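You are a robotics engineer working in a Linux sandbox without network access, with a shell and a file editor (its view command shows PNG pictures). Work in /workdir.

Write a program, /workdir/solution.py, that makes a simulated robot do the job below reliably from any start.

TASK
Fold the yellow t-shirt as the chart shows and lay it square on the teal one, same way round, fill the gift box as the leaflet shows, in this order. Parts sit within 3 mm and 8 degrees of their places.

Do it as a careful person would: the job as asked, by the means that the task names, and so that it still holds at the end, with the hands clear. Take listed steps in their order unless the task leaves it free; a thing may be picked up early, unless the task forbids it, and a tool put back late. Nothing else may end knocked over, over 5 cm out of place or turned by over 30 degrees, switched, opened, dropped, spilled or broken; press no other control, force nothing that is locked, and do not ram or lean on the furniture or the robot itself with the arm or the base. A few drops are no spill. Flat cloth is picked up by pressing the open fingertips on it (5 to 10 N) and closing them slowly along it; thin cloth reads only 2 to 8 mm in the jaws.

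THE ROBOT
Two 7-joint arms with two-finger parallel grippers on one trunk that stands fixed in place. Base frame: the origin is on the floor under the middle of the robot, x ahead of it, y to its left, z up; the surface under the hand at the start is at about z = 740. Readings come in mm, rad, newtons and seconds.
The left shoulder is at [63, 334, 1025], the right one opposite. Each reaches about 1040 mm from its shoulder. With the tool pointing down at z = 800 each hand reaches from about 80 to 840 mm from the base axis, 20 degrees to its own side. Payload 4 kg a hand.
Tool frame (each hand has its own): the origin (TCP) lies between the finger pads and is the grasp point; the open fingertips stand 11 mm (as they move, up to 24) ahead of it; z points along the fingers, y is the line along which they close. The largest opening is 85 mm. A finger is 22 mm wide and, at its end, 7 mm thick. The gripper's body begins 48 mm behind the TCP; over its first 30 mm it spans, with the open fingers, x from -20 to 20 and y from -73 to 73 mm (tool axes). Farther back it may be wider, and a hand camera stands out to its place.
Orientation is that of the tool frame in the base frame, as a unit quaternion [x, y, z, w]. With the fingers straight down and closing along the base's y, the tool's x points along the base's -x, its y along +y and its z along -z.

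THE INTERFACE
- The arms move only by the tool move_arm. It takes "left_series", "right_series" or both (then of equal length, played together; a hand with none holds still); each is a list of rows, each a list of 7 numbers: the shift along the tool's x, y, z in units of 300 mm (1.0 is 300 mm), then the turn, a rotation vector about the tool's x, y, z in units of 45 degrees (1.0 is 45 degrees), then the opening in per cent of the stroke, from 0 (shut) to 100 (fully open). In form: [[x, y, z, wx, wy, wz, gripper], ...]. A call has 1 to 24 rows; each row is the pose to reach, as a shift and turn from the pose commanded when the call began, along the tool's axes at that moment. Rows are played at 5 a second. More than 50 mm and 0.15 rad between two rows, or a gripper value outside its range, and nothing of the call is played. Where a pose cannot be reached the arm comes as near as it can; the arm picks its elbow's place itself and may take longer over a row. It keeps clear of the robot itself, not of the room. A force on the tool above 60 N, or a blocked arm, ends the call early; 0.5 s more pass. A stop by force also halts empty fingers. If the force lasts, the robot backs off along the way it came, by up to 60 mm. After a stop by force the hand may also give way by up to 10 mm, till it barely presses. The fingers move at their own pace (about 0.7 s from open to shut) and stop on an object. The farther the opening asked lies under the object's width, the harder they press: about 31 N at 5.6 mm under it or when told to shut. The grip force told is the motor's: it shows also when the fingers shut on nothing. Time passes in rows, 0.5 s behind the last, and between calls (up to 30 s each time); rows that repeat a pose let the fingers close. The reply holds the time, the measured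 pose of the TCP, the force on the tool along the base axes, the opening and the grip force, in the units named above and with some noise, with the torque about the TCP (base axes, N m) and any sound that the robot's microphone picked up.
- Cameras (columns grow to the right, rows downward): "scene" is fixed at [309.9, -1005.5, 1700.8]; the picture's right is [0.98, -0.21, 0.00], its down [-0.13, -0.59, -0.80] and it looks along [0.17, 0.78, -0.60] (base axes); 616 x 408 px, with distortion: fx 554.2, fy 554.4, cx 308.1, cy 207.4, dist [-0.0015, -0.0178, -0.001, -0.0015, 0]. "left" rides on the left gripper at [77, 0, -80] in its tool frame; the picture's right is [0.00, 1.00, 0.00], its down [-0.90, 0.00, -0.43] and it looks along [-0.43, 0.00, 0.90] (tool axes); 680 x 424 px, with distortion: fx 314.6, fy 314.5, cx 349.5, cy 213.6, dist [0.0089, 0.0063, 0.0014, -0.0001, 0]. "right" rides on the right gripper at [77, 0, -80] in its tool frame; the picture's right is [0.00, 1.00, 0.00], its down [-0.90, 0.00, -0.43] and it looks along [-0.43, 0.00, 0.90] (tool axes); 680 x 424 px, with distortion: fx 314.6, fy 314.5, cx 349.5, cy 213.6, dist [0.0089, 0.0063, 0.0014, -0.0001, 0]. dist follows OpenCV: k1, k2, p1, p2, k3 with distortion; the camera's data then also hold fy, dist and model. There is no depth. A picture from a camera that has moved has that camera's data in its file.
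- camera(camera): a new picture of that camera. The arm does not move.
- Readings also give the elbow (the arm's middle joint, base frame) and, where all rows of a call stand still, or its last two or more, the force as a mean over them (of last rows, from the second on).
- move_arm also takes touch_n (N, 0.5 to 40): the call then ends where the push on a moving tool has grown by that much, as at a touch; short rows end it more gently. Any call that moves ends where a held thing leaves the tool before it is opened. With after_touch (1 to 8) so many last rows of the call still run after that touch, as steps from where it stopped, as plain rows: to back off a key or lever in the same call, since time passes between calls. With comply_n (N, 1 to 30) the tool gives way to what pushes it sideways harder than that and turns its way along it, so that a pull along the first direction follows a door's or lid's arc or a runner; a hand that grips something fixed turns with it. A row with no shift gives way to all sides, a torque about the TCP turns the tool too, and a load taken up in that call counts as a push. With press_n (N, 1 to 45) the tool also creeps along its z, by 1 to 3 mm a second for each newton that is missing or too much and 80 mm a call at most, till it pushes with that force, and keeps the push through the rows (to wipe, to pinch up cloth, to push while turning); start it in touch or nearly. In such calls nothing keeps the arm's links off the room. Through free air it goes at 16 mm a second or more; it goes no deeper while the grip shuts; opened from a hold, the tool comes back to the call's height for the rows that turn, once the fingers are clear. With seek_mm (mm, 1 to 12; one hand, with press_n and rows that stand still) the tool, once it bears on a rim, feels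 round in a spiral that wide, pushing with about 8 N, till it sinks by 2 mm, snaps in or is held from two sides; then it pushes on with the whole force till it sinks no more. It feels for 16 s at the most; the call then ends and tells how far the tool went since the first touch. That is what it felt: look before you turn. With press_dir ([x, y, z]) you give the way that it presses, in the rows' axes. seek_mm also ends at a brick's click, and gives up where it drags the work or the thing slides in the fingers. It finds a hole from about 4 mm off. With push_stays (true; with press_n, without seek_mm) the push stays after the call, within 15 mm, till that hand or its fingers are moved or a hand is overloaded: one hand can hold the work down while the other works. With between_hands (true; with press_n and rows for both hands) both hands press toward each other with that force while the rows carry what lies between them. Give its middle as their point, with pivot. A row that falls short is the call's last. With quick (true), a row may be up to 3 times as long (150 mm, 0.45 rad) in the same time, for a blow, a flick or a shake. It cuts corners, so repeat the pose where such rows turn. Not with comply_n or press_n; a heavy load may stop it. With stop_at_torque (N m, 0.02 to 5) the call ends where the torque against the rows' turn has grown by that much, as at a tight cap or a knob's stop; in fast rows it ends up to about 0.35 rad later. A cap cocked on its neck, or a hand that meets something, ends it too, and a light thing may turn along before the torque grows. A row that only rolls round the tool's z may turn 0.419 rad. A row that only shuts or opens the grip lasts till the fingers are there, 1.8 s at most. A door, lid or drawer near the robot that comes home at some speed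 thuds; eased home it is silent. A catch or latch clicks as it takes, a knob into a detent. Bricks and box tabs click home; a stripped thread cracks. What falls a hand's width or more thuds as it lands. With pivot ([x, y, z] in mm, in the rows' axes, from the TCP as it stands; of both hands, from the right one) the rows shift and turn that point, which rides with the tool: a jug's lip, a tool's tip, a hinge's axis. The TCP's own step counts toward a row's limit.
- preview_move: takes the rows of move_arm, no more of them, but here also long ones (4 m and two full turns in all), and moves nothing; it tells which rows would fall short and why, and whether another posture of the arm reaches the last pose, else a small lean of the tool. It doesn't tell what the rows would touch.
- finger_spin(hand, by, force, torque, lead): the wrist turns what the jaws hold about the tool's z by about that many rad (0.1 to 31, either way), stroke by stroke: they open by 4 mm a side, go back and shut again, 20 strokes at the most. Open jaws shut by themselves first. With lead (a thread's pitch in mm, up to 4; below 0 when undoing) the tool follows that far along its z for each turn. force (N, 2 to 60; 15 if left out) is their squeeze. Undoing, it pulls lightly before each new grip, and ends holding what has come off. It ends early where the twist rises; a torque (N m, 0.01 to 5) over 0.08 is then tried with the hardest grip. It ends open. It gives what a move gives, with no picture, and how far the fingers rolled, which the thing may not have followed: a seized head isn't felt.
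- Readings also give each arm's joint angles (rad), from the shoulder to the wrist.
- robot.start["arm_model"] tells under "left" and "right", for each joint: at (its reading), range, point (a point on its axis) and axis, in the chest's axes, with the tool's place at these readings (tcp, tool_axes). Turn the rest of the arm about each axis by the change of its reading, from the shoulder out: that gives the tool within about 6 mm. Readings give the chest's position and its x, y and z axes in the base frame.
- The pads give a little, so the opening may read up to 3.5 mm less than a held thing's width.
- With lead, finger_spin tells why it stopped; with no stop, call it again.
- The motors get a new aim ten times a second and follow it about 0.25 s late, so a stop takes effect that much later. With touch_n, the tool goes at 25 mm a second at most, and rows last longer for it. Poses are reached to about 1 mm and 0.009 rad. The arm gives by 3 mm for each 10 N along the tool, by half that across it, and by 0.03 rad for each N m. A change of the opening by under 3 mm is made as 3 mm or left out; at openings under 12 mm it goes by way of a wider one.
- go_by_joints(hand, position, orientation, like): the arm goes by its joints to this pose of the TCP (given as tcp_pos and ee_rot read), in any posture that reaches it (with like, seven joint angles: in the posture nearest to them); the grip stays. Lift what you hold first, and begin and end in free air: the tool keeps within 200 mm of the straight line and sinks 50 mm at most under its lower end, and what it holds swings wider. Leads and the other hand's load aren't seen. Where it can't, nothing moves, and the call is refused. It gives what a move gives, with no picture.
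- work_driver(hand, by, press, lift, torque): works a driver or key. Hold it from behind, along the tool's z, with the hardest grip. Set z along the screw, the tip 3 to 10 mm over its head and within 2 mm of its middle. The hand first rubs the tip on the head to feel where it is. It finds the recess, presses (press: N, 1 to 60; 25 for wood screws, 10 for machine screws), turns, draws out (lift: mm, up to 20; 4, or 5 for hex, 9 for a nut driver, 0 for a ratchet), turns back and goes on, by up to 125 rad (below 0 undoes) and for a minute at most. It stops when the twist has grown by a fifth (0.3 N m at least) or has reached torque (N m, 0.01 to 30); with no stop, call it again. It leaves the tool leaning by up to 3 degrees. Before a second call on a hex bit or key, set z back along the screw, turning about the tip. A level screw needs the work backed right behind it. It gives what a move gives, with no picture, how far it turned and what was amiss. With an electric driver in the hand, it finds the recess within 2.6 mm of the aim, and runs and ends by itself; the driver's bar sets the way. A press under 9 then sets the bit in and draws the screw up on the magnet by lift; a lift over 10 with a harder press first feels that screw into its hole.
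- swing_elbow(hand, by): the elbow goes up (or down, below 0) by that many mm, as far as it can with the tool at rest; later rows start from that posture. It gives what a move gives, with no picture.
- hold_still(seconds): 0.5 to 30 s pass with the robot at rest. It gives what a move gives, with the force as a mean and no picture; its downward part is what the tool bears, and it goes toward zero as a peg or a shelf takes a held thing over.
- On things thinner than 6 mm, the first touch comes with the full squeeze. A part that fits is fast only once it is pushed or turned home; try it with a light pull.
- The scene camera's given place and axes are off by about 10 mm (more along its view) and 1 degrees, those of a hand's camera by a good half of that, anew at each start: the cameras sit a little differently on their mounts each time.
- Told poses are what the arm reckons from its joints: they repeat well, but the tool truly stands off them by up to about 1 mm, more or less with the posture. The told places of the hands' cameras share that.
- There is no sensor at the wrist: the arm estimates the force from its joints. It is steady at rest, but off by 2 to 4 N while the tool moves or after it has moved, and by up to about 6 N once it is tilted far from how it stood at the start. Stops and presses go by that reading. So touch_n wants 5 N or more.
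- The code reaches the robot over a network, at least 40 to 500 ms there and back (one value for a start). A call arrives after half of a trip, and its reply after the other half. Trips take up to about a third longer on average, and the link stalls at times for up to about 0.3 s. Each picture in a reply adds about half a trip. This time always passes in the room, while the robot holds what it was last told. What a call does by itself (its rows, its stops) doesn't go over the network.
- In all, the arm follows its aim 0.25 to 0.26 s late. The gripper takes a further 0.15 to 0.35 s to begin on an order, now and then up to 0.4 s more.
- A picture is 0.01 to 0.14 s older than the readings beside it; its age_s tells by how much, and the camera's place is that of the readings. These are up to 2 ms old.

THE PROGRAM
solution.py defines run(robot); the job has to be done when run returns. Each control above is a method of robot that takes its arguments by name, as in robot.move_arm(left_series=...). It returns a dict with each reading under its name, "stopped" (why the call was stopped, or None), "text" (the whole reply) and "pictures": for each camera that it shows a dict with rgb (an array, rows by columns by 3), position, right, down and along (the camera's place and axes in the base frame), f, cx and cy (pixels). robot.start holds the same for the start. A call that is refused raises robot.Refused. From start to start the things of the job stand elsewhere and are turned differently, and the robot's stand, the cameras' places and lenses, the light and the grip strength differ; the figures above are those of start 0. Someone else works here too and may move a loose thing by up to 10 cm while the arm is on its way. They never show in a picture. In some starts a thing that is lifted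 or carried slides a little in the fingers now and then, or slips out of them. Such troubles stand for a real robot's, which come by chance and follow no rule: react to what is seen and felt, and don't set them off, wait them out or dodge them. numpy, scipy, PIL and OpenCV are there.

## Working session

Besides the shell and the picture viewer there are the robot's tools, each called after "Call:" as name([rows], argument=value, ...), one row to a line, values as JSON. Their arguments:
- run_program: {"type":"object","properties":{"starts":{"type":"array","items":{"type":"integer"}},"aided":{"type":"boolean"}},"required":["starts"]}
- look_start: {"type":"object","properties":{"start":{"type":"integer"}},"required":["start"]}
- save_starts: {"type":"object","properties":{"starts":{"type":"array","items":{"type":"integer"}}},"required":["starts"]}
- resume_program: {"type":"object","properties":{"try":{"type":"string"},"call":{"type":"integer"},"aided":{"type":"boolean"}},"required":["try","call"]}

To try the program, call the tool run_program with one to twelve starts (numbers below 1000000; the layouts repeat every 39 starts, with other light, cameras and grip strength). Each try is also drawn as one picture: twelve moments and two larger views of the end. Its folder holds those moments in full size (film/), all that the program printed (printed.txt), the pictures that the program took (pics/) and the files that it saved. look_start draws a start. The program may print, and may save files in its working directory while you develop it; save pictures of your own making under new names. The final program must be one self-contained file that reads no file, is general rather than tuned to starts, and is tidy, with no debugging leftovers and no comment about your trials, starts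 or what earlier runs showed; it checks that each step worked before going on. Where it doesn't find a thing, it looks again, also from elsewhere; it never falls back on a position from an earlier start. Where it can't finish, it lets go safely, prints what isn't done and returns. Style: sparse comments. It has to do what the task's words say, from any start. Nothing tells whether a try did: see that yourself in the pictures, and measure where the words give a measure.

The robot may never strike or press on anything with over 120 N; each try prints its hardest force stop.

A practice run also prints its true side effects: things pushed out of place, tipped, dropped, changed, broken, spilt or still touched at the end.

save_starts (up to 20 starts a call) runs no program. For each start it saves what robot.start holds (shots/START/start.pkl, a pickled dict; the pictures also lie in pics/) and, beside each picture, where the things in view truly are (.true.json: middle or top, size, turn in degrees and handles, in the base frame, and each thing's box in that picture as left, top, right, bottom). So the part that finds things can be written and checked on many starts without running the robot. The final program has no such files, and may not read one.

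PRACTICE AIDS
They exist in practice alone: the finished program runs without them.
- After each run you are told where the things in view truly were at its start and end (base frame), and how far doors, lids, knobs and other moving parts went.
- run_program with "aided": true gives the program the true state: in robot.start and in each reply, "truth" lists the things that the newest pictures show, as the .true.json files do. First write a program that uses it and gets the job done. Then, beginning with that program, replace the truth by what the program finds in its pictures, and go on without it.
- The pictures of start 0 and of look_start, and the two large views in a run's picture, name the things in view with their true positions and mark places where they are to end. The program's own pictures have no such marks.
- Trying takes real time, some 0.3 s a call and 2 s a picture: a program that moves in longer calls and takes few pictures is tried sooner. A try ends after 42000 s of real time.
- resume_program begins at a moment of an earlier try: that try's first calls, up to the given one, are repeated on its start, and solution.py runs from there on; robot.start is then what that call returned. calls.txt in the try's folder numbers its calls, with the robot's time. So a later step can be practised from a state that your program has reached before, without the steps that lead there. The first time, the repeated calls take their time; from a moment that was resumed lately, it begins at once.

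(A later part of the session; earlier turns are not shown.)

```bash
cd /workdir; cat fin/4_arms.py fin/5_bench.py
```

```text
# The arms

class Arms:
    """Moves the hands in the base frame. A goal is a position, an orientation and an opening; None keeps each."""

    def __init__(self, robot):
        self.robot, self.state = robot, robot.start
        self.pose = {hand: self.measured(hand) for hand in HANDS}
        self.opening = dict.fromkeys(HANDS, 100)
        self.optics = dict.fromkeys(HANDS, ())

    def measured(self, hand):
        return Pose(np.array(self.state[hand + "_tcp_pos"], float), Rot.from_quat(self.state[hand + "_ee_rot"]))

    def width(self, hand):
        return float(self.state[hand + "_gripper_width"])

    def picture(self, hand):
        return self.robot.camera(camera=hand)["pictures"][hand]

    def look(self, hand):
        return View(self.picture(hand), *self.optics[hand])

    def series(self, paths):
        def row(start, p, rot, opening):
            back = start.rot.inv()
            return np.r_[back.apply(p - start.p) / 300, (back * rot).as_rotvec() / (math.pi / 4), opening].tolist()

        return {hand + "_series": [row(self.pose[hand], *goal) for goal in path] for hand, path in paths.items()}

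    def possible(self, paths):
        return "every row is in reach" in self.robot.preview_move(**self.series(paths))["text"]

    def play(self, paths, **options):
        """Plays a list of goals for each hand. True if a touch that was asked for ended them."""
        for first in range(0, len(next(iter(paths.values()))), 24):
            piece = {hand: path[first:first + 24] for hand, path in paths.items()}
            self.state = self.robot.move_arm(**self.series(piece), **options)
            trouble = self.state["stopped"] or ("out of reach" in self.state["text"] and "a pose was out of reach")
            for hand, path in piece.items():
                self.pose[hand] = self.measured(hand) if trouble or "press_n" in options else Pose(*path[-1][:2])
                self.opening[hand] = path[-1][2]
            if trouble and not options:
                raise Fault(trouble)
            if trouble:
                return True
        return False

    def go(self, goals, step=45, wait=0, **options):
        ends, n = {}, 1
        for hand, goal in goals.items():
            now = (*self.pose[hand], self.opening[hand])
            ends[hand] = [old if new is None else new for old, new in itertools.zip_longest(now, goal)]
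            way = Rot.concatenate([now[1]] + [rot for _, rot in between(hand, now, ends[hand], 8)])
            turn = 8 * (way[:-1].inv() * way[1:]).magnitude().max()
            n = max(n, math.ceil(np.linalg.norm(ends[hand][0] - now[0]) / step), math.ceil(turn / 0.14))
        return self.play({hand: [(*pose, end[2]) for pose in between(hand, self.pose[hand], end, n)] + [end] * wait
                          for hand, end in ends.items()}, **options)

    def move(self, hand, p=None, rot=None, opening=None, **options):
        return self.go({hand: (p, rot, opening)}, **options)

    def shift(self, hands, by, opening=None, **options):
        return self.go({hand: (self.pose[hand].p + by, None, opening) for hand in hands}, **options)

    def grip(self, hands, opening):
        self.play({hand: [(*self.pose[hand], opening)] for hand in hands})

    def rise(self, z):
        """Brings the hands that are lower straight up to z."""
        goals = {hand: eased(hand, at(p, z), rot) for hand, (p, rot) in self.pose.items() if p[2] < z - 1}
        if goals:
            self.go(goals)

    def home(self, hand, p, rot):
        """Goes to the pose by the joints, into the posture with the elbow up."""
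        upper, elbow, wrist = planar_joints(hand, p, math.degrees(np.linalg.norm(posture(hand, p, rot)[1])))
        like = [-SIDE[hand] * math.radians(outward(hand, p)), upper, 0, elbow, 0, wrist, 0]
        try:
            self.state = self.robot.go_by_joints(hand=hand, position=p.tolist(), orientation=rot.as_quat().tolist(), like=like)
        except self.robot.Refused:
            self.move(hand, p, rot)
        self.pose[hand] = self.measured(hand) if self.state["stopped"] else Pose(p, rot)

    def travel(self, goals):
        """Goes through free air, and sets right an arm whose elbow has wandered."""
        try:
            self.go(goals, wait=1)
            astray = [hand for hand in goals if abs(self.state[hand + "_joint angles"][2]) > 0.55]
        except Fault:
            astray = goals
        for hand in astray:
            self.home(hand, *goals[hand][:2])

    def unload(self):
        """Sets down whatever the hands still hold, right under them, and brings them up."""
        for hand in HANDS:
            if self.width(hand) > 0.3 and self.state[hand + "_grasp_force"] > 3:
                p, rot = self.pose[hand]
                self.move(hand, at(p, TABLE + 45), easy(hand, at(p, TABLE + 45), posture(hand, p, rot)[0]), step=5, touch_n=7)
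                self.grip([hand], min(self.width(hand) / 0.85 + 25, 100))
        self.rise(TABLE + 175)


# The table

GRID = np.stack(np.meshgrid(np.arange(150, 950, 5.0), np.arange(-800, 850, 5.0), TABLE, indexing="ij"), -1)[:, :, 0]
LOOKOUTS = ((560, 0), (520, -130), (560, 150), (460, 0), (420, -270))
NEAR, TRAVEL = TABLE + 140, TABLE + 175


def park(hand):
    return vec(380, 540 * SIDE[hand], 1040), down(20 * SIDE[hand])


def radius(hand, p):
    return np.linalg.norm((p - shoulder(hand))[..., :2], axis=-1)


class Bench:
    """What has been seen of the table: its edges, the box, the loose parts and the room between them."""

    def __init__(self, arms):
        self.arms, self.box, self.parts, self.middle, self.gripped = arms, None, {}, 0.0, None
        pictures, start = {hand: [arms.robot.start["pictures"][hand]] for hand in HANDS}, dict(arms.pose)
        for x, go in ((500, arms.home), (560, arms.move)):
            for hand, goal in self.lookouts(x, 0).items():
                go(hand, *goal[:2])
                pictures[hand].append(arms.picture(hand))
        for hand, taken in pictures.items():
            arms.optics[hand] = mount_error(taken, start[hand]), colour_cast(View(taken[-1]))
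        self.survey([])

    def lookouts(self, x, aside):
        return {hand: (*gaze(vec(x, k * max(k * y, 70), 1380), vec(640, y, TABLE)), 100)
                for hand, k in SIDE.items() for y in [self.middle + aside + 165 * k]}

    def support(self, p):
        """The height on which a loose part would rest at p, or None where none can be."""
        s, t = self.box.local(p)
        if abs(s) < BOX_SIZE[0] / 2 and abs(t) < BOX_SIZE[1] / 2:
            return FOAM if t < -35 else TEAL_TOP + 12
        return TABLE if p[0] > self.front and s < 200 and t > -700 and p[1] < self.end else None

    def survey(self, wanted, first=0):
        """Looks from above, and again from elsewhere till the box and the wanted parts are found."""
        self.arms.rise(TRAVEL)
        self.parts, box = {}, None
        for x, aside in np.roll(LOOKOUTS, -first, 0):
            self.arms.travel(self.lookouts(x, aside))
            views = [self.arms.look(hand) for hand in HANDS]
            if not box:
                box = next(filter(None, map(find_box, views[::-1])), None)
                if not box:
                    continue
                self.box = box
                self.map(views)
            for part in wanted:
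                pose, quality = max((find_part(view, part, self.support) for view in views), key=lambda found: found[1])
                if quality > 0.42:
                    self.parts.setdefault(part.name, pose)
            if len(self.parts) == len(wanted):
                break
        if not box:
            raise Fault("the box was not found")
        self.middle = box.origin[1] + 50

    def map(self, views):
        bare = np.max([view.sample(view.table() * view.clear(), GRID) for view in views], 0) > 0.5
        bare = blobs(morph(bare, cv2.MORPH_OPEN, 5), 0)[0]
        self.front = np.percentile(GRID[bare.argmax(0)[bare.any(0)], 0, 0], 15)
        self.end = np.percentile(GRID[0, -1 - bare[:, ::-1].argmax(1)[bare.any(1)], 1], 70)
        self.room = 5 * cv2.distanceTransform(np.pad(bare, 1).astype(np.uint8), cv2.DIST_L2, 5)[1:-1, 1:-1]
        self.line = float(np.clip(250, self.box.origin[1] + BOX_SIZE[1] / 2 + 197, self.end - 250))

    def clearance(self, points, part):
        """How far the points are from the box's walls and from the parts other than this one."""
        beyond = np.abs(self.box.local(points)) - np.divide(BOX_SIZE, 2)
        walls = np.linalg.norm(np.maximum(beyond, 0), axis=-1) - np.minimum(beyond.max(-1), 0)
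        things = [pose.p + pose.rot.apply(np.vstack(other.solids) * (scale, 1, scale)) for other in PARTS for scale in (1, 0.6, 0.2)
                  for name, pose in self.parts.items() if name == other.name != part.name]
        return np.min([walls] + [cKDTree(thing[:, :2]).query(points[..., :2])[0] for thing in things], 0)

    def free_spot(self, hand, part, needed, limit=np.inf):
        """A place with this much room, right of the limit if may be, that this hand and the right one reach."""
        other_arm = radius(HANDS[hand == "left"], GRID) - 240
        room = np.min([self.room + max(needed - 110, 0), self.clearance(GRID, part), other_arm], 0)
        cost = 6 * np.maximum(needed - room, 0) + 2 * np.maximum(GRID[..., 1] - limit, 0) + 0.1 * np.abs(radius("right", GRID) - 450)
        cost += 4 * np.maximum(-460 - self.box.local(GRID)[..., 1], 0)
        cost += 1e4 * ((np.abs(radius(hand, GRID) - 480) > 200) | (np.abs(radius("right", GRID) - 480) > 200) | (np.minimum(room, self.room) < 40))
        if cost.min() >= 1e4:
            raise Fault("there is no free place for the " + part.name)
        return GRID.reshape(-1, 3)[cost.argmin()]


# Handling the parts

def grip_height(part, lean):
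    """The TCP's height over the foot of a part that it holds. The fingertips come forward as the jaws close."""
    ahead = 24 - 13 * (part.size[1] / 85) ** 2.7
    return part.hold + ahead * math.cos(math.radians(lean)) + 11 * math.sin(math.radians(lean))


def least_lean(hand, p, yaw):
    return next((lean for lean in range(0, 40, 3) if all(reaches(hand, at(p, z), down(yaw, lean)) for z in (TABLE + 45, NEAR))), 0)


def grip_yaw(bench, hand, part, pose):
    out = outward(hand, pose.p)
    if not (standing(pose) and part.round):
        return out + wrap(bearing(pose.rot.apply(vec(1, 0, 0) if standing(pose) or squat(part) else UP)) - out, 180)

    def freedom(yaw):
        fingers = pose.p + np.outer([-35, -15, 15, 35] + np.repeat([-0.5, 0.5], 2) * part.size[1], heading(yaw + 90))
        return min(bench.clearance(fingers, part).min(), 35) - 0.02 * abs(yaw - out)

    return max(out + np.arange(-90, 91, 15), key=freedom)


def finger_room(bench, hand, part):
    """The part's width between the jaws, and the room for a finger on its tighter side."""
    pose = bench.parts[part.name]
    across = heading(grip_yaw(bench, hand, part, pose) + 90)
    width = part.size[0] if part.round else np.abs(pose.rot.inv().apply(across)) @ part.size
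    return width, bench.clearance(pose.p + np.outer((-0.5, 0.5), width * across), part).min()


def hover(arms, hand, p, rot, z, opening=None):
    """Goes over p at the height z, or as high as the arm reaches there."""
    z = next((h for h in np.arange(z, TABLE + 105, -5) if reaches(hand, at(p, h), rot)), z)
    arms.move(hand, at(p, z), rot, opening, wait=1)


def lower(arms, hand, p, step, force=7):
    """True if the hand met something on its way to p."""
    return arms.move(hand, p, step=step, touch_n=force)


def inspect(bench, hand, part, lean=0):
    """Looks at the part from straight above. Returns its pose and the lean in which the hand reaches it."""
    arms, pose = bench.arms, bench.parts[part.name]
    for _ in range(4):
        yaw, expected = grip_yaw(bench, hand, part, pose), pose.p
        lean = max(lean, least_lean(hand, expected, yaw))
        hover(arms, hand, expected, down(yaw, lean), NEAR + (bench.support(expected) or TABLE) - TABLE, 100)
        pose, quality = find_part(arms.look(hand), part, lambda p: bench.support(p) if np.linalg.norm(p - expected) < 170 else None)
        if quality < 0.5:
            break
        bench.parts[part.name] = pose
        if np.linalg.norm(pose.p - expected) < 12:
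            return pose, lean
    raise Fault("the %s is not where it was seen" % part.name)


def holding(arms, hand, width):
    return -4 < arms.width(hand) - width < 3 and arms.state[hand + "_grasp_force"] > 2


def clamp(arms, hand, part, width):
    """Shuts the jaws on the part gently, and a little tighter if they hardly press."""
    arms.grip([hand], (width - part.squeeze) / 0.85)
    if arms.state[hand + "_grasp_force"] < 5:
        arms.grip([hand], (width + 4) / 0.85)
        arms.grip([hand], (width - part.squeeze - 1) / 0.85)


def grasp(bench, hand, part, p, rot):
    """Comes down to p with the jaws round the part, shuts them and lifts. False if the part is not in them."""
    arms, (width, room) = bench.arms, finger_room(bench, hand, part)
    opening = (width + 2 * np.clip(room - 18, 4, 12)) / 0.85
    arms.move(hand, p + UP * (part.size[2] - part.hold + 22), rot, opening)
    lower(arms, hand, p, 5)
    if arms.pose[hand].p[2] < p[2] + 6:
        clamp(arms, hand, part, width)
    if holding(arms, hand, width):
        bench.gripped = arms.look(hand)
    else:
        arms.grip([hand], opening)
    hover(arms, hand, arms.pose[hand].p, rot, TRAVEL)
    return holding(arms, hand, width)


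def let_go(arms, hand, part, by):
    arms.grip([hand], (arms.width(hand) + by) / 0.85)
    p, rot = arms.pose[hand]
    arms.move(hand, p - rot.apply(UP) * (part.size[2] - part.hold + 12), step=15)
    hover(arms, hand, arms.pose[hand].p, rot, NEAR)


def put(arms, hand, part, p, rot):
    """Carries the part over p, lowers the TCP to p and lets go."""
    hover(arms, hand, p, rot, TRAVEL)
    arms.move(hand, p + 22 * UP, step=30)
    lower(arms, hand, p + 0.3 * UP, 3)
    let_go(arms, hand, part, 18)


def stand_up(bench, hand, part):
    """Lays a fallen part in a free place, crosswise to the arm, and tips it upright there."""
    arms, pose = bench.arms, bench.parts[part.name]
    if height(part, pose.rot) > part.size[0] + 1:  # its label shows only from the side
        hover(arms, hand, pose.p, down(grip_yaw(bench, hand, part, Pose(pose.p, turned(90) * pose.rot))), NEAR)
        pose = label_up(arms.look(hand), part, pose)
    foot = bearing(-pose.rot.apply(UP))
    level = max(height(part, pose.rot) / 2 + 12, 27)
    yaw, spot = grip_yaw(bench, hand, part, pose), bench.free_spot(hand, part, 170)
    if not grasp(bench, hand, part, pose.p + UP * (level - height(part, pose.rot) / 2), down(yaw)):
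        return
    across = outward(hand, spot) - 90 * SIDE[hand]
    put(arms, hand, part, at(spot, TABLE + level), down(outward(hand, spot) + wrap(across + yaw - foot - outward(hand, spot))))
    bench.parts[part.name] = Pose(at(spot, pose.p[2]), turned(across - foot) * pose.rot)
    pose = inspect(bench, hand, part)[0]
    if standing(pose):
        return
    foot = across + wrap(bearing(pose.rot.apply(UP)) - across, 180)
    above = min(part.hold + 20, part.size[2] + 2)
    p = at(pose.p + heading(foot) * (part.size[2] / 2 - above), max(pose.p[2] + 10, TABLE + 25))
    hover(arms, hand, p, down(foot, 55), NEAR)
    if grasp(bench, hand, part, p, down(foot, 55)):
        put(arms, hand, part, at(pose.p, TABLE + above), down(foot, -35))
        bench.parts[part.name] = Pose(at(pose.p, TABLE + part.size[2] / 2), turned(foot))


def lay_flat(bench, hand, part):
    """Takes a part that stands on its narrow side to a free place, and sets it down there leaning past its balance."""
    pose, spot = bench.parts[part.name], bench.free_spot(hand, part, 170)
    out = outward(hand, spot)
    if grasp(bench, hand, part, pose.p + 24 * UP, down(grip_yaw(bench, hand, part, pose))):
        put(bench.arms, hand, part, spot + 42 * UP, down(out, 48, out - 90 * SIDE[hand]))
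        bench.parts[part.name] = Pose(spot + UP * part.size[2] / 2, turned(out))


def drag(bench, hand, part, lean):
    """Draws a low part by its top toward its freer side."""
    arms, pose = bench.arms, bench.parts[part.name]
    yaw, top = grip_yaw(bench, hand, part, pose), pose.p + UP * height(part, pose.rot) / 2

    def room(way):
        return bench.clearance(pose.p + np.outer((20, 45, 70), way), part).min() if bench.support(pose.p + 90 * way) else -1

    arms.move(hand, *tips(top + 15 * UP, down(yaw, lean)), 0, wait=3)
    lower(arms, hand, arms.pose[hand].p - 19 * UP, 3)
    arms.shift([hand], 40 * max(heading(yaw + 90), heading(yaw - 90), key=room), step=5, press_n=7)
    hover(arms, hand, *arms.pose[hand], NEAR)


def take(bench, hand, part, lean=0):
    """Grips the part upright and lifts it. Returns the lean of the grip."""
    bench.arms.travel({other: park(other) for other in HANDS if other != hand})
    for needed in (20, 20, 0, 35, 0, 35, 0):
        pose, lean = inspect(bench, hand, part, lean)
        p = pose.p + UP * (grip_height(part, lean) - part.size[2] / 2)
        if pose.p[2] < TABLE + 27 and finger_room(bench, hand, part)[1] < needed:
            drag(bench, hand, part, lean)
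        elif not standing(pose):
            (lay_flat if squat(part) else stand_up)(bench, hand, part)
        elif grasp(bench, hand, part, p, down(grip_yaw(bench, hand, part, pose), lean)):
            return lean
    raise Fault("the %s could not be gripped" % part.name)


def set_aside(bench, hand, part, lean):
    spot = bench.free_spot(hand, part, 55 + max(part.size[:2]) / 2, bench.line - 330)
    put(bench.arms, hand, part, spot + grip_height(part, lean) * UP, down((outward(hand, spot) + outward("right", spot)) / 2, lean))


def clear_table(bench):
    """Moves the loose parts out of the room that the shirt needs."""
    faults = 0
    for _ in range(14):
        bench.survey(PARTS, faults)
        edges = {part.name: bench.parts[part.name].p[1] + max(part.size[:2]) / 2 for part in PARTS if part.name in bench.parts}
        part = max(PARTS, key=lambda part: edges.get(part.name, -np.inf))
        if edges.get(part.name, -np.inf) < bench.line - 285:
            return
        hand = "right" if radius("right", bench.parts[part.name].p) < 680 else "left"
        try:
            set_aside(bench, hand, part, take(bench, hand, part))
        except Fault as fault:
            faults += 1
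            print("While clearing the table:", fault)
            bench.arms.unload()
            if faults == 3:
                break
    raise Fault("the table could not be cleared")


def sight_box(bench, part, empty, lean):
    """Measures the box from beside the pocket and from over it, with the part in the right hand. True if it was seen."""
    arms, fits = bench.arms, []
    for aside, z in (((-50, -70), TRAVEL), ((0, 0), RIM + 40 + grip_height(part, lean))):
        p = bench.box.point(*np.add(part.pocket, aside), 0)
        hover(arms, "right", p, down(bench.box.yaw + part.yaw, lean), TRAVEL)
        hover(arms, "right", p, down(bench.box.yaw + part.yaw, lean), z)
        fits.append(fit_box(arms.look("right"), bench.box, empty))
        best, agreeing = max(fits, key=lambda fit: fit[1])
        if agreeing > 55:
            alike = [box.origin for box, count in fits if count > 55 and np.linalg.norm(box.origin - best.origin) < 2.5]
            bench.box = Frame(np.mean(alike, 0), best.yaw)
    return agreeing > 55


def sink(arms, hand, home):
    """Lowers a part to its home, pushing harder if it catches on the rim. True if it went all the way."""
    lower(arms, hand, home, 2.5)
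    caught = arms.pose[hand].p[2]
    return caught < home[2] + 7.5 or any(not lower(arms, hand, at(home, caught - 15), 2.5, 11) or arms.pose[hand].p[2] < caught - 8.5
                                         for _ in range(2))


def seat(bench, part, lean, wary):
    """Lets the part down into its pocket, allowing for how it has slid. True if it is in and, if wary, has not shifted on the way."""
    arms, hand, yaw, width = bench.arms, "right", bench.box.yaw + part.yaw, part.size[1]
    view, edge = arms.look(hand), arms.pose[hand].p + (part.size[2] - grip_height(part, lean)) * UP + part.size[0] / 2 * heading(yaw)
    ahead, up = slide(bench.gripped, view, part, bench.parts[part.name]) if part.colour else (0, 0)
    for offset in (0, -1.8, 1.8):
        home = bench.box.point(*part.pocket, FLOOR + 0.5 + grip_height(part, lean) - up) + (offset - ahead) * heading(yaw)
        arms.move(hand, home + 34 * UP, down(yaw, lean), step=15, wait=1)
        sunk = sink(arms, hand, home)
        if not holding(arms, hand, width):
            arms.grip([hand], (width + 8) / 0.85)
            lower(arms, hand, home, 2.5)
            clamp(arms, hand, part, width)
            sunk = arms.pose[hand].p[2] < home[2] + 7
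        if not holding(arms, hand, width) or wary and not steady(view, arms.look(hand), part, edge):
            return False
        if sunk:
            return True
        arms.move(hand, home + 34 * UP, step=15)
    return False


def insert(bench, part, empty, wary):
    arms, hand = bench.arms, "right"
    if part.name not in bench.parts:
        raise Fault("the %s was not found" % part.name)
    if radius(hand, bench.parts[part.name].p) > 700:
        set_aside(bench, "left", part, take(bench, "left", part))
        return False
    lean = take(bench, hand, part, least_lean(hand, bench.box.point(*part.pocket, 0), bench.box.yaw + part.yaw))
    if not (sight_box(bench, part, empty, lean) and seat(bench, part, lean, wary)):
        hover(arms, hand, *arms.pose[hand], TRAVEL)
        if holding(arms, hand, part.size[1]):
            set_aside(bench, hand, part, lean)
        raise Fault("the %s did not go into its pocket" % part.name)
    let_go(arms, hand, part, 8)
    return seated(arms.look(hand), bench.box, part)


def fill_box(bench, remaining):
    """Puts the parts in their pockets in the leaflet's order, and takes them off the list as they go in."""
    for part in list(remaining):
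        for attempt in range(6):
            try:
                bench.survey(remaining, attempt)
                if insert(bench, part, remaining, wary=attempt < 3):
                    remaining.remove(part)
                    break
            except Fault as fault:
                print("While filling the box:", fault)
                bench.arms.unload()
        else:
            return
```

```bash
cd /workdir; cat fin/6_shirt.py fin/7_unfold.py
```

```text
# Seeing the shirt. In its own frame s runs from the collar to the hem, with the origin half way.

HALF_LENGTH, HALF_WIDTH = 220, 155
CUFFS = (56, 14), (97, 28)  # width and depth that show of a gathered sleeve and of a flat one


class Outline(Frame):
    """The yellow shirt's silhouette in a frame on the table."""
    SPAN = 400

    def __init__(self, view, origin, yaw, z=TABLE + 4):
        super().__init__(origin, yaw)
        self.view = view
        self.grid = self.point(*np.mgrid[-self.SPAN:self.SPAN, -self.SPAN:self.SPAN], z)
        self.yellow = view.sample(view.colour(*YELLOW), self.grid) > 0.7
        contours = cv2.findContours(morph(self.yellow, cv2.MORPH_OPEN, 5), cv2.RETR_EXTERNAL, cv2.CHAIN_APPROX_NONE)[0]
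        contour = max(contours, key=cv2.contourArea, default=None)
        if contour is None or cv2.contourArea(contour) < 12000:
            raise Fault("the yellow shirt was not found")
        self.mask = cv2.drawContours(np.zeros(self.yellow.shape, np.uint8), [contour], -1, 1, -1)
        self.edge = contour[:, 0, ::-1].astype(float) - self.SPAN
        self.middle = self.point(*(np.argwhere(self.mask).mean(0) - self.SPAN), TABLE)

    def covers(self, points):
        s, t = np.moveaxis(np.rint(points).astype(int).clip(-self.SPAN, self.SPAN - 1) + self.SPAN, -1, 0)
        return self.mask[s, t]

    def border(self, axis, sign, low, high):
        """The outermost points along one axis, for each millimetre of the other one from low to high."""
        edge = self.edge[(self.edge[:, 1 - axis] >= low) & (self.edge[:, 1 - axis] <= high)]
        if not len(edge):
            raise Fault("the shirt does not lie as expected")
        places = np.unique(edge[:, 1 - axis])
        return places, np.array([sign * (sign * edge[edge[:, 1 - axis] == place, axis]).max() for place in places])

    def side(self, sign, s, half=12):
        return float(np.median(self.border(1, sign, s - half, s + half)[1]))

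    def end(self, sign, t=0, half=50):
        return float(np.median(self.border(0, sign, t - half, t + half)[1]))

    def shows_print(self):
        return morph(morph(self.mask, cv2.MORPH_ERODE, 9) & ~self.yellow, cv2.MORPH_OPEN, 5).sum() > 600

    def change(self, view, p):
        """The share of the place round p that looks different in a later view."""
        near = p + np.stack(np.mgrid[-34:35:2, -34:35:2, 2:3], -1)[:, :, 0]
        cloth, bare = (view.sample(image, near) > 0.5 for image in (view.colour(*YELLOW), view.table()))
        return float(np.where(self.covers(self.local(near)), bare & ~cloth, cloth).mean())

    def flat(self, area):
        """Whether the shirt, seen in its own frame, is spread over this area from hem to collar with both sleeves out."""
        return (self.mask.sum() > area and self.edge[:, 0].min() < 22 - HALF_LENGTH
                and all(k * self.side(k, -120, 30) > HALF_WIDTH + 20 for k in (1, -1)))

    def cuffs(self, width, depth):
        """For places on the outline: how unlike the square end of a sleeve each is, where it is and its inward bearing."""
        a, d = np.mgrid[-width / 2 - 10:width / 2 + 11:2, -10:depth + 1:2]
        inside, beside = (np.abs(a) < width / 2 - 3) & (d > 1), (np.abs(a) > width / 2 + 3) & (d > 1)
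        corners = inside & (np.abs(a) > width / 2 - 10) & (d < 9)
        edge, found = uniform_filter1d(self.edge, 13, 0, mode="wrap"), []
        for p, chord in list(zip(edge, np.roll(edge, -14, 0) - np.roll(edge, 14, 0)))[::2]:
            inward = bearing(chord) + 90
            cloth = self.covers(p + a[..., None] * heading(inward - 90)[:2] + d[..., None] * heading(inward)[:2])
            misfit = 2 - cloth[inside].mean() - cloth[corners].mean() + cloth[beside].mean() + cloth[d < -1].mean()
            found.append((misfit, self.point(*p, TABLE), self.yaw + inward))
        return found

    def body(self):
        """The outline in the shirt's own frame if its hem lies spread out on the far side, else None."""
        d, t = np.mgrid[-18:130:4, -200:201:4]

        def fit(yaw):
            frame = Frame((0, 0), yaw)
            s, across = frame.local(np.c_[self.edge, 0 * self.edge[:, 0]]).T
            sides = across[np.abs(s - s.max() + 75) < 50]
            frame = Frame(frame.point(s.max() - 3 - HALF_LENGTH, (sides.min() + sides.max()) / 2, 0), yaw)
            cloth = self.covers(frame.point(HALF_LENGTH - d, t, 0)[..., :2])
            return np.mean(cloth != ((d > 0) & (np.abs(t) < HALF_WIDTH))), frame

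        misfit, frame = min(map(fit, range(-40, 41, 2)), key=lambda found: found[0])
        if misfit < 0.07:
            return Outline(self.view, self.point(*frame.origin), self.yaw + frame.yaw).squared().squared()
        return None

    def squared(self):
        hem = self.end(1, half=80)
        axis = np.mean([np.polyfit(*self.border(1, k, hem - 220, hem - 40), 1) for k in (1, -1)], 0)
        origin = self.point(hem - HALF_LENGTH, np.polyval(axis, hem - HALF_LENGTH), 0)
        return Outline(self.view, origin, wrap(self.yaw + math.degrees(math.atan(axis[0]))))


# Handling cloth

CLOTH = TABLE + 2.5
Grip = namedtuple("Grip", "p rot slide")
Plan = namedtuple("Plan", "cost grip path")


def overlook(bench, target, z=1370, yaw=0, level=TABLE + 4):
    """The shirt's outline as the left hand sees it from this height."""
    eye = vec(np.clip(target[0] - 20, 400, 560 + 0.6 * (1370 - z)), np.clip(target[1], 60, 560), z)
    aside = vec(bench.front + 220, min(eye[1], bench.line) - 400, 1040), down(40)
    bench.arms.travel({"left": (*gaze(eye, at(target, TABLE)), 100), "right": (*aside, 100)})
    return Outline(bench.arms.look("left"), target, yaw, level)


def stances(hand, points, closing):
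    """Orientations with a level closing line in which the hand reaches the points, each with a cost."""
    out = outward(hand, np.mean(points, 0))
    for skew in range(-165, 181, 15):
        yaw = closing + 90 + skew
        if abs(wrap(yaw - out)) <= 115:
            leans = [lean for lean in range(-24, 65, 4) if all(reaches(hand, *tips(p, down(yaw, lean))) for p in points)]
            for lean in leans:
                if (lean - min(leans, key=abs)) % 12 == 0:
                    yield abs(wrap(skew, 180)) + 0.4 * abs(lean) + 2 * max(lean - 48, 0) + 0.1 * abs(wrap(yaw - out)), down(yaw, lean)


def choose(arms, options):
    """The cheapest plans, one for each hand, that are in reach and keep the arms apart."""
    def way(hand, plan):
        p, rot, _ = plan.grip
        return between(hand, arms.pose[hand], tips(p + 45 * UP, rot), 8) + [tips(p, rot)] + plan.path[1::2]

    ranked = {hand: [(plan, way(hand, plan)) for plan in sorted(plans, key=lambda plan: plan.cost)[:24]] for hand, plans in options.items()}
    previews = 0
    for chosen in sorted(itertools.product(*ranked.values()), key=lambda chosen: sum(plan.cost for plan, _ in chosen)):
        plans, ways = (dict(zip(options, column)) for column in zip(*chosen))
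        if all(gap(*poses) > 35 for poses in zip(*(ways.get(hand, itertools.repeat(arms.pose[hand])) for hand in HANDS))):
            if arms.possible({hand: [(*pose, 40) for pose in poses] for hand, poses in ways.items()}):
                return plans
            previews += 1
            if previews == 25:
                break
    raise Fault("the shirt cannot be reached where it lies")


def closing_line(rot, inward):
    line = unit(at(rot.apply([0, 1, 0]), 0))
    return line if line @ inward > 0 else -line


def corner_grip(shirt, k, rot, z=CLOTH):
    """A grip on a far corner, with the outer finger just off the cloth."""
    side = shirt.side(k, shirt.end(1) - 30)
    tip = shirt.point(shirt.end(1, side - 25 * k, 12), side, z)
    back, across = -shirt.along, -k * shirt.left
    line = closing_line(rot, back + across)
    return Grip(tip + sum(max(28 * line @ way, 14 - 5 * line @ way) * way for way in (back, across)) - 15 * line, rot, 15 * line)


def sleeve_grip(shirt, k, rot):
    inward, (s, t) = -k * shirt.left, shirt.border(1, k, -150, -60)
    sleeve, line = shirt.point(s, uniform_filter1d(t, 15), CLOTH), closing_line(rot, inward)
    return Grip(sleeve[np.argmin(sleeve @ (line + 2 * inward))] + 14 * unit(line + 2 * inward), rot, 15 * line * (line @ inward))


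def side_grip(shirt, k, hand, rot):
    """Where both hands take one side of the shirt, the left one takes the hem and the right one the sleeve."""
    return (corner_grip if hand == "left" else sleeve_grip)(shirt, k, rot)


def fingertips(arms, hand):
    p, rot = arms.pose[hand]
    return p - tips(np.zeros(3), rot)[0]


def has_cloth(arms, hand):
    return arms.opening[hand] == 0 and arms.width(hand) > 0.7


def check_hold(arms, hands, fault=Fault):
    if not all(has_cloth(arms, hand) for hand in hands):
        raise fault("the shirt is not in the fingers")


def weak(arms, hands, force):
    return [hand for hand in hands if arms.state[hand + "_grasp_force"] < force]


def squeeze(arms, hands):
    if weak(arms, hands, 12):
        arms.play({hand: [(*arms.pose[hand], opening) for opening in (4, 0)] for hand in weak(arms, hands, 12)})


def nip(arms, grips, opening):
    """Sets the open fingertips on the cloth, and shuts them while the hands slide."""
    arms.go({hand: tips(grip.p, grip.rot) for hand, grip in grips.items()}, step=20)
    if any(grip.slide.any() for grip in grips.values()):
        arms.play({hand: [(*tips(grip.p + grip.slide * k / 3, grip.rot), opening * max(2 - k, 0) / 3) for k in range(4)]
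                   for hand, grip in grips.items()})
    else:
        arms.grip(grips, 0)
    arms.shift(grips, 6 * UP)
    squeeze(arms, grips)


def pinch(arms, shirt, plans, opening=40, force=9):
    """Takes the planned grips. A hand that gets no hold of this force takes its grip again a little deeper."""
    grips = {hand: plan.grip for hand, plan in plans.items()}
    arms.go({hand: (*tips(grip.p + 45 * UP, grip.rot), opening) for hand, grip in grips.items()})
    if max(shirt.change(arms.look(hand), grip.p) for hand, grip in grips.items()) > 0.3:
        raise Missed("the shirt is not where it was seen")
    nip(arms, grips, opening)
    again = {hand: grip._replace(p=grip.p + 4 * unit(shirt.middle - grip.p) - UP) for hand, grip in grips.items()
             if weak(arms, [hand], force) or not has_cloth(arms, hand)}
    if again:
        arms.grip(again, opening)
        arms.go({hand: tips(grip.p + 25 * UP, grip.rot) for hand, grip in again.items()})
        nip(arms, again, opening)
    check_hold(arms, grips, Missed)


def splayed(hand, rot, angle):
    """Leans the wrist away from the other hand."""
    return Rot.from_euler("x", -angle * SIDE[hand], degrees=True) * rot


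def carrying(x, y, z, half, yaws):
    """Poses with the fingertips at x and z, either side of y."""
    places = {hand: vec(x, y + SIDE[hand] * half, z) for hand in yaws}
    rots = {hand: splayed(hand, easy(hand, p + 24 * UP, yaws[hand]), 6) for hand, p in places.items()}
    return {hand: (p - rots[hand].apply(24 * UP), rots[hand]) for hand, p in places.items()}


def carry(arms, goals, **options):
    arms.go(goals, **options)
    check_hold(arms, [hand for hand in goals if arms.opening[hand] == 0])


def follow(arms, plans):
    arms.play({hand: [(*pose, 0) for pose in plan.path] for hand, plan in plans.items()})
    check_hold(arms, plans)


def leave(arms, hands, sweep, opening=40):
    """Lets go and sweeps the open fingers over the edge, which lays it flat."""
    arms.grip(hands, opening)
    arms.go({hand: eased(hand, arms.pose[hand].p + sweep, arms.pose[hand].rot) for hand in hands}, step=20)
    arms.rise(max(arms.pose[hand].p[2] for hand in hands) + 70)


def put_down(bench):
    """Frees both hands. What they hold in the air, one of them draws out over the table first."""
    arms = bench.arms
    hand, other = sorted(HANDS, key=lambda hand: not has_cloth(arms, hand))
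    aloft = has_cloth(arms, hand) and arms.pose[hand].p[2] > TABLE + 110
    arms.grip([other] if aloft else HANDS, 45)
    arms.rise(TRAVEL)
    if aloft:
        arms.travel({other: park(other)})
        for x, z in ((380, 1200), (170, TABLE + 50)):
            p = vec(bench.front + x, bench.line - 70, z)
            arms.move(hand, p, easy(hand, p, outward(hand, p)))
        leave(arms, [hand], np.zeros(3))


# Spreading the shirt out

HANG, VIEWS = vec(590, 300, 1120), (55, 82, 110)


def side_view(angle):
    """A level view of the hanging shirt's lower end. The hand lies on its side, which keeps the arm high."""
    rot = down(angle - 100, 52, angle - 10)
    return HANG - 230 * heading(angle) + 30 * UP - rot.apply(CAMERA_AT), rot


def hang_up(arms, shirt, p, inward):
    p = at(p + 6 * heading(inward), CLOTH)
    plans = choose(arms, {"left": [Plan(cost, Grip(p, rot, np.zeros(3)), []) for cost, rot in stances("left", [p], inward + 90)]})
    pinch(arms, shirt, plans)
    yaw = posture("left", *arms.pose["left"])[0]
    carry(arms, {"left": (at(p, 1000), easy("left", at(p, 1000), yaw))})
    carry(arms, {"left": (HANG + vec(-35, 0, 430), down(-10, 75, 0)), "right": side_view(VIEWS[0])}, wait=12)


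def lowest_tip(arms):
    """Of the tips that hang lowest, the one on the right hand's side, carved out of three silhouettes; or None."""
    cells = HANG + np.stack(np.mgrid[-90:91:3, -90:91:3, -90:120:3], -1).reshape(61, -1, 3)
    cloth = np.ones(cells.shape[:2], bool)
    for angle in VIEWS:
        arms.move("right", *side_view(angle), wait=1)
        view = arms.look("right")
        silhouettes = blobs(morph(view.colour(*YELLOW) > 0.5, cv2.MORPH_CLOSE, 5), 400)
        cloth &= view.sample(np.sum(silhouettes + [0 * view.grey], 0, np.float32), cells) > 0.5
        if cloth.sum() < 30:
            return None
    rank = cells[cloth] @ vec(0, 0.4, 1)
    return cells[cloth][rank < np.sort(rank)[3] + 9].mean(0)


def catch_tip(arms):
    for _ in range(5):
        tip = lowest_tip(arms)
        if tip is None:
            if arms.pose["left"].p[2] < HANG[2] + 280:
                break
            carry(arms, {"left": (arms.pose["left"].p - 90 * UP,)}, wait=6)
            continue
        before = tip - vec(0, 110, -15)
        arms.move("right", before, down(90, 80), 55)
        arms.move("right", tip + vec(0, 12, 6), step=35, wait=1)
        arms.grip(["right"], 0)
        if has_cloth(arms, "right"):
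            return squeeze(arms, HANDS)
        arms.move("right", before, opening=100)
        arms.move("right", *side_view(VIEWS[-1]))
    raise Fault("the lower end of the hanging shirt could not be caught")


def lay_by_tips(bench):
    """Draws the shirt out over the table between the hands. Returns a point beyond the right one's tip."""
    arms, yaws = bench.arms, {"left": -90, "right": 90}
    half = float(np.clip(np.linalg.norm(fingertips(arms, "left") - fingertips(arms, "right")) / 2 + 3, 135, 200))
    carry(arms, {"left": (vec(600, bench.line + 0.75 * half, 1130 + 0.85 * half), down(-90, 30, -20)),
                 "right": (vec(600, bench.line - 0.75 * half, 1130), down(90, 45, 70))})
    for x, z, wait in ((520, 1076, 2), (490, 996, 0), (220, 806, 0), (120, 766, 0)):
        carry(arms, carrying(bench.front + x, bench.line, z, half, yaws), step=40, wait=wait)
    leave(arms, HANDS, np.zeros(3), 50)
    return vec(bench.front + x - 30, bench.line - half - 70, TABLE)


def pinch_pair(arms, body, grip, skew):
    """Each hand takes this grip on its own side of the shirt."""
    options = {hand: [Plan(cost, grip(body, k, rot), []) for cost, rot in stances(hand, [grip(body, k, down(0)).p], body.yaw + skew * k)]
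               for hand, k in SIDE.items()}
    pinch(arms, body, choose(arms, options))


def lay_by_sleeves(bench, body):
    pinch_pair(bench.arms, body, sleeve_grip, 90)
    return lay_by_tips(bench)


def lay_by_hem(bench, body):
    arms = bench.arms
    pinch_pair(arms, body, corner_grip, 30)
    half = np.linalg.norm(fingertips(arms, "left") - fingertips(arms, "right")) / 2 + 1
    yaws = {hand: posture(hand, *arms.pose[hand])[0] - body.yaw for hand in HANDS}
    for x, z, wait in ((290, 980, 0), (35, 1185, 4), (np.clip(725 - bench.front, 450, 500), 762, 0)):
        carry(arms, carrying(bench.front + x, bench.line, z, half, yaws), step=40, wait=wait)
    leave(arms, HANDS, vec(35, 0, -8))


def flip(bench, body):
    """Turns the flat shirt over: its right side is lifted till it just hangs free, and drawn down to the left."""
    arms, beyond = bench.arms, min(40, 300 - body.origin[1])

    def plan(hand, cost, rot):
        grip, (z, t) = side_grip(body, -1, hand, rot), (368, 130) if hand == "left" else (460, 200)
        s, yaw = body.local(grip.p + grip.slide)[0], posture(hand, grip.p, rot)[0]
        top, end = (tips(p, splayed(hand, easy(hand, p + 24 * UP, yaw), 15))
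                    for p in (body.point(s, -280, TABLE + z), body.point(s, t + beyond, TABLE + 30)))
        return Plan(cost, grip, between(hand, tips(grip.p + grip.slide, rot), top, 13) + between(hand, top, end, 18))

    ends = {hand: side_grip(body, -1, hand, down(body.yaw)).p for hand in HANDS}
    plans = choose(arms, {hand: [plan(hand, *stance) for stance in stances(hand, [p], body.yaw + 90)] for hand, p in ends.items()})
    pinch(arms, body, plans)
    follow(arms, plans)
    leave(arms, HANDS, 35 * body.left - 12 * UP)
```

```bash
cd /workdir; cat fin/8_fold.py fin/9_run.py
```

```text
# Folding

TEAL_SIZE = (229, 189)


def arc(grip, end, rot, n, rise):
    """Poses along the arc that turns the gripped edge over, flattened by rise so that the crease stays down."""
    start, turn = grip.p + grip.slide, (rot * grip.rot.inv()).as_rotvec()
    way, height = at(end - start, 0), end[2] - start[2]
    size = (way @ way + height ** 2) / (2 * np.linalg.norm(way))
    poses = []
    for f in np.arange(1, n + 1) / n:
        angle = f * (math.pi - math.asin(height / size))
        z = max(size * math.sin(angle) * (1 - (1 - rise) * math.sin(math.pi * f)), 6)
        poses.append(tips(start + unit(way) * size * (1 - math.cos(angle)) + z * UP, Rot.from_rotvec(f * turn) * grip.rot))
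    return poses


def crease(view, shirt, k, low, high):
    """How far out from the middle the crease on one side lies, or None where it is hidden."""
    s, t = np.mgrid[low:high:2, 40:160]
    grid = shirt.point(s, k * t, TABLE + 10)
    yellow, bare = (view.sample(image, grid) > 0.5 for image in (view.colour(*YELLOW), view.table()))
    edges = [t[0, last] for row, beyond in zip(yellow, bare) if row.any()
             for last in [np.flatnonzero(row)[-1]] if beyond[last + 3:last + 9].sum() > 3]
    return float(np.median(edges)) if len(edges) > 5 else None


def peel(grip, way, rot, lead):
    """Poses that roll the gripped edge over, keeping low, in step with another edge that has lead millimetres to go."""
    start, turn, length = grip.p + grip.slide, (rot * grip.rot.inv()).as_rotvec(), np.linalg.norm(way)
    poses = []
    for f in np.arange(1, 15) / 14:
        gone = max(length - (1 - f) * max(lead, length), 0)
        z = min(6 + 7 * math.sqrt(gone), 36, 26 + (length - gone) / 3)
        poses.append(tips(start + unit(way) * gone + z * UP, Rot.from_rotvec(f * turn) * grip.rot))
    return poses


def fold_side(bench, shirt, k):
    arms, inward, hem = bench.arms, -k * shirt.left, shirt.end(1)
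    aims = {"left": (77, hem - 60, hem - 8), "right": (93, -160, -60)}
    lead = 2 * (np.abs(shirt.border(1, k, -150, -60)[1]).max() - 50 - aims["right"][0])

    def plan(hand, cost, rot):
        grip = side_grip(shirt, k, hand, rot)
        slack = 20 if hand == "left" else 68 - 30 * (closing_line(rot, inward) @ inward) ** 2
        last = down(posture(hand, grip.p, rot)[0], 38, shirt.yaw + 90) if hand == "right" and k < 0 else rot
        way = max(2 * (abs(shirt.local(grip.p + grip.slide)[1]) - aims[hand][0]) - slack, 40)
        return Plan(cost, grip, peel(grip, way * inward, last, lead))

    ends = {hand: side_grip(shirt, k, hand, down(shirt.yaw)).p for hand in HANDS}
    plans = choose(arms, {hand: [plan(hand, *stance) for stance in stances(hand, [p, p + 160 * inward + 40 * UP], shirt.yaw + 90)]
                          for hand, p in ends.items()})
    pinch(arms, shirt, plans, force=0)
    follow(arms, plans)
    for _ in range(3):
        seen = {hand: crease(arms.look(hand), shirt, k, *aims[hand][1:]) for hand in HANDS}
        errors = {hand: t - aims[hand][0] for hand, t in seen.items() if t and t > aims[hand][0] + 2}
        if not errors:
            break
        carry(arms, {hand: (arms.pose[hand].p + inward * min(1.8 * error, 50),) for hand, error in errors.items()}, step=15, wait=1)
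    leave(arms, HANDS, 40 * inward - 8 * UP, 30)


def fold_hem(bench, shirt):
    arms, back, middle = bench.arms, -shirt.along, shirt.edge[:, 0].min() + 222

    def plan(hand, cost, rot):
        grip = corner_grip(shirt, SIDE[hand], rot, TABLE + 0.5)
        s, t = shirt.local(grip.p + grip.slide)
        flap = s - middle - 18 - 20 * (closing_line(rot, back) @ shirt.left) ** 2
        end = shirt.point(middle - flap, t + 2 * SIDE[hand], TABLE + 50)
        return Plan(cost, grip, arc(grip, end, splayed(hand, down(posture(hand, grip.p, rot)[0]), 12), 16, 0.75))

    plans = choose(arms, {hand: [plan(hand, *stance) for stance in stances(hand, [corner_grip(shirt, k, down(0)).p], shirt.yaw + 15 * k)]
                          for hand, k in SIDE.items()})
    pinch(arms, shirt, plans, force=0)
    follow(arms, plans)
    leave(arms, HANDS, 45 * back - 6 * UP)


def pile(bench):
    """The frame of the teal shirt, with s toward its collar."""
    return Frame(bench.box.point(-3, 55, 0), bench.box.yaw)


def turn_over(bench, packet, teal):
    """Lifts the packet by its fold, and lays it face up on the teal shirt from the far edge toward the robot."""
    arms, length = bench.arms, packet.end(1) - packet.edge[:, 0].min()
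    for splay in range(14, 33, 3):
        grips = {hand: corner_grip(packet, k, splayed(hand, down(packet.yaw + 90), splay), TABLE + 8) for hand, k in SIDE.items()}
        if all(reaches(hand, *tips(grip.p + 45 * UP, grip.rot)) for hand, grip in grips.items()):
            break
    pinch(arms, packet, choose(arms, {hand: [Plan(0, grip, [])] for hand, grip in grips.items()}), 46)
    middle, held = np.mean([fingertips(arms, hand) for hand in HANDS], 0), dict(arms.pose)

    def bring(p, yaw, **options):
        for pitch in range(0, 80, 2):
            turn = pitched(turned(yaw - packet.yaw), pitch)
            goals = {hand: (p + turn.apply(held[hand].p - middle), turn * held[hand].rot) for hand in HANDS}
            if all(reaches(hand, *goal) for hand, goal in goals.items()):
                break
        carry(arms, goals, **options)

    bring(middle + 130 * UP - 50 * packet.along, packet.yaw, step=35)
    bring(at(middle, TABLE + 330) - 90 * packet.along, packet.yaw, step=35)
    bring(teal.point(-10, 0, TEAL_TOP + length + 70), teal.yaw)
    bring(teal.point(130, 0, TEAL_TOP + length - 5), teal.yaw, wait=3)
    for f in (0.5, 1):
        bring(teal.point(130 - 213 * f, 0, TEAL_TOP + length - 5 - (length - 35) * f), teal.yaw, step=25)
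    leave(arms, HANDS, 6 * UP - 45 * teal.along)


def reach_over(arms, p, yaw, opening):
    """Brings the right fingertips over p, as upright as they reach. Returns the orientation."""
    rot = down(yaw, next((lean for lean in range(0, 60, 3) if reaches("right", *tips(p + 90 * UP, down(yaw, lean)))), 60))
    arms.move("right", *tips(p + 90 * UP, rot), opening)
    return rot


def pat(bench):
    """Pats the folded shirt flat, from its collar toward the robot."""
    arms, teal = bench.arms, pile(bench)
    spots = [teal.point(s, t, TEAL_TOP) for s in (50, 10, -30, -80) for t in (40, -40)]
    arms.travel({"left": park("left")})
    rot = reach_over(arms, spots[0], outward("right", teal.origin) / 2, 45)
    for p in spots:
        arms.move("right", *tips(p + 55 * UP, rot))
        arms.play({"right": [(*tips(p + z * UP, rot), 45) for z in (30, 12, 12, 35, 55)]})


def packed(bench):
    """The folded shirt's outline in the frame of the teal one."""
    teal = pile(bench)
    bench.arms.travel({"right": (*gaze(teal.point(-60, 0, 1130), teal.point(0, 0, TEAL_TOP)), 100)})
    return Outline(bench.arms.look("right"), teal.origin, teal.yaw, TEAL_TOP + 15)


def tuck(arms, shirt, k):
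    """Pushes in a layer that sticks out between the corners of one side. False if there is none."""
    corners = np.array([shirt.edge[np.argmax(shirt.edge @ (end, k))] for end in (-1, 1)])
    s, t = shirt.border(1, k, *corners[:, 0])
    out = k * t - np.maximum(k * np.interp(s, *corners.T) + 8, TEAL_SIZE[1] / 2 - 2)
    if out.max() < 10:
        return False
    stretch = s[out > out.max() / 2]
    spots = shirt.point(np.arange(stretch.max() - 5, stretch.min() - 6, -24), t[out.argmax()] + 17 * k, (RIM if k > 0 else FOAM) + 2)
    rot = reach_over(arms, spots[0], shirt.yaw, 0)
    for p in spots:
        arms.move("right", *tips(p + 40 * UP, rot))
        arms.move("right", *tips(p, rot), step=20)
        arms.shift(["right"], -k * (out.max() + 18) * shirt.left, step=8, wait=1)
        arms.shift(["right"], 8 * k * shirt.left + 40 * UP)
    return True


def tidy(bench):
    """Pats the folded shirt and tucks in its sides. Returns its outline."""
    pat(bench)
    shirt = packed(bench)
    tucked = [tuck(bench.arms, shirt, k) for k in (1, -1)]
    return packed(bench) if any(tucked) else shirt


def overhang(shirt):
    """By how much the folded shirt's edges or size miss those of the teal one, at the worst."""
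    edges = np.array([shirt.edge.max(0), -shirt.edge.min(0)]) - np.divide(TEAL_SIZE, 2)
    return float(max(np.abs(edges).max(), np.abs(edges.sum(0)).max()))


# The job

def find_shirt(bench):
    for y in (0, -250, 200):
        try:
            shirt = overlook(bench, vec(bench.front + 310, bench.line + y, TABLE))
            return shirt if np.abs(shirt.edge).max() < Outline.SPAN - 5 else overlook(bench, shirt.middle)
        except Fault:
            continue
    raise Fault("the yellow shirt was not found")


def take_off_box(bench, shirt):
    """Brings a shirt that lies badly on the teal one back to the table."""
    arms, teal = bench.arms, pile(bench)
    shirt = Outline(shirt.view, teal.origin, teal.yaw, TEAL_TOP + 10)
    places = [p for s in range(-70, 71, 35) for t in (-50, 0, 50) if shirt.covers(vec(s, t)) for p in [shirt.point(s, t, TEAL_TOP + 4)]]
    p = min(places, key=lambda p: np.linalg.norm(p - shirt.middle))
    arms.travel({"left": park("left")})
    pinch(arms, shirt, choose(arms, {"right": [Plan(cost, Grip(p, rot, np.zeros(3)), []) for cost, rot in stances("right", [p], 90)]}), 70)
    arms.rise(1200)
    put_down(bench)


def next_hold(bench, shirt, toward):
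    """A place on the outline and its inward bearing: a flat sleeve, else the tip toward a point, else the likeliest cuff."""
    gathered, flat = ([cuff for cuff in shirt.cuffs(*size) if bench.support(cuff[1]) == TABLE] for size in CUFFS)
    if not gathered:
        raise Fault("the shirt does not lie on the table")
    misfit, middle, inward = min(flat, key=lambda cuff: cuff[0])
    if misfit < 0.3:  # hung by this corner of the cuff, the shirt tends to come down on its face
        return middle + 27 * heading(inward + (-90 if shirt.shows_print() else 90)), inward
    return min(gathered, key=lambda cuff: cuff[0] if toward is None else np.linalg.norm(cuff[1] - toward))[1:]


def spread(bench):
    """Works the shirt till it lies flat and face down with its hem on the far side. Returns its outline."""
    arms, steps, last, tip = bench.arms, 0, None, None
    for _ in range(16):
        try:
            shirt, toward, tip = find_shirt(bench), tip, None
            body = shirt.body()
            flat = body and last is lay_by_hem and body.flat(136500 if steps < 5 else 128000)
            if flat and not body.shows_print():
                return body
            if body and steps < 8:
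                steps += 1
                step = flip if flat else lay_by_sleeves if last in (lay_by_hem, flip) else lay_by_hem
                tip, last = step(bench, body), step
            elif shirt.covers(shirt.local(pile(bench).point(*np.mgrid[-70:71:35, -50:51:50], 0))).sum() > 2:
                take_off_box(bench, shirt)
            else:
                steps, last = 0, None
                shirt = shirt if np.ptp(shirt.edge, axis=0).max() > 330 else overlook(bench, shirt.middle, 1080)
                hang_up(arms, shirt, *next_hold(bench, shirt, toward))
                catch_tip(arms)
                tip = lay_by_tips(bench)
        except Fault as fault:
            print("While spreading the shirt:", fault)
            put_down(bench)
    raise Fault("the shirt could not be spread out")


def persist(bench, step):
    """Does a step, and again if its grip was missed."""
    for _ in range(2):
        try:
            return step()
        except Missed as fault:
            print("While folding the shirt:", fault)
            put_down(bench)
    return step()


def fold_shirt(bench):
    body = spread(bench)

    def seen(s, z, level, *bounds):
        """The outline from over s, if its left edge, its right edge and its length lie within their bounds."""
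        shirt = Outline(overlook(bench, body.point(s, 0, 0), z).view, body.origin, body.yaw, TABLE + level)
        measures = shirt.edge[:, 1].max(), -shirt.edge[:, 1].min(), np.ptp(shirt.edge[:, 0])
        if not all(low < measure < high for measure, (low, high) in zip(measures, bounds)):
            raise Fault("the shirt does not lie as it should")
        return shirt

    out, tucked, whole, halved = (170, 300), (50, 135), (390, 490), (185, 280)
    persist(bench, lambda: fold_side(bench, seen(0, 1370, 4, out, out, whole), 1))
    persist(bench, lambda: fold_side(bench, seen(0, 1370, 8, tucked, out, whole), -1))
    persist(bench, lambda: fold_hem(bench, seen(0, 1370, 8, tucked, tucked, whole)))
    persist(bench, lambda: turn_over(bench, seen(-110, 1150, 14, tucked, tucked, halved), pile(bench)))


def pack_shirt(bench):
    for _ in range(3):
        try:
            clear_table(bench)
            fold_shirt(bench)
            if overhang(tidy(bench)) > 25:
                raise Fault("the shirt does not lie square on the teal one")
            return
        except Fault as fault:
            print("While folding the shirt:", fault)
            put_down(bench)
    raise Fault("the shirt could not be folded")


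def run(robot):
    arms, remaining, undone = Arms(robot), list(PARTS), ["the shirt is not folded neatly on the teal one"]
    try:
        bench = Bench(arms)
        pack_shirt(bench)
        undone.clear()
        fill_box(bench, remaining)
    except (Fault, robot.Refused) as fault:
        print("Stopped:", fault)
    try:
        arms.unload()
        arms.travel({hand: park(hand) for hand in HANDS})
    except (Fault, robot.Refused) as fault:
        print("While drawing back:", fault)
    undone += ["the %s is not in its pocket" % part.name for part in remaining]
    print("Not done: " + "; ".join(undone) if undone else "Done.")
```

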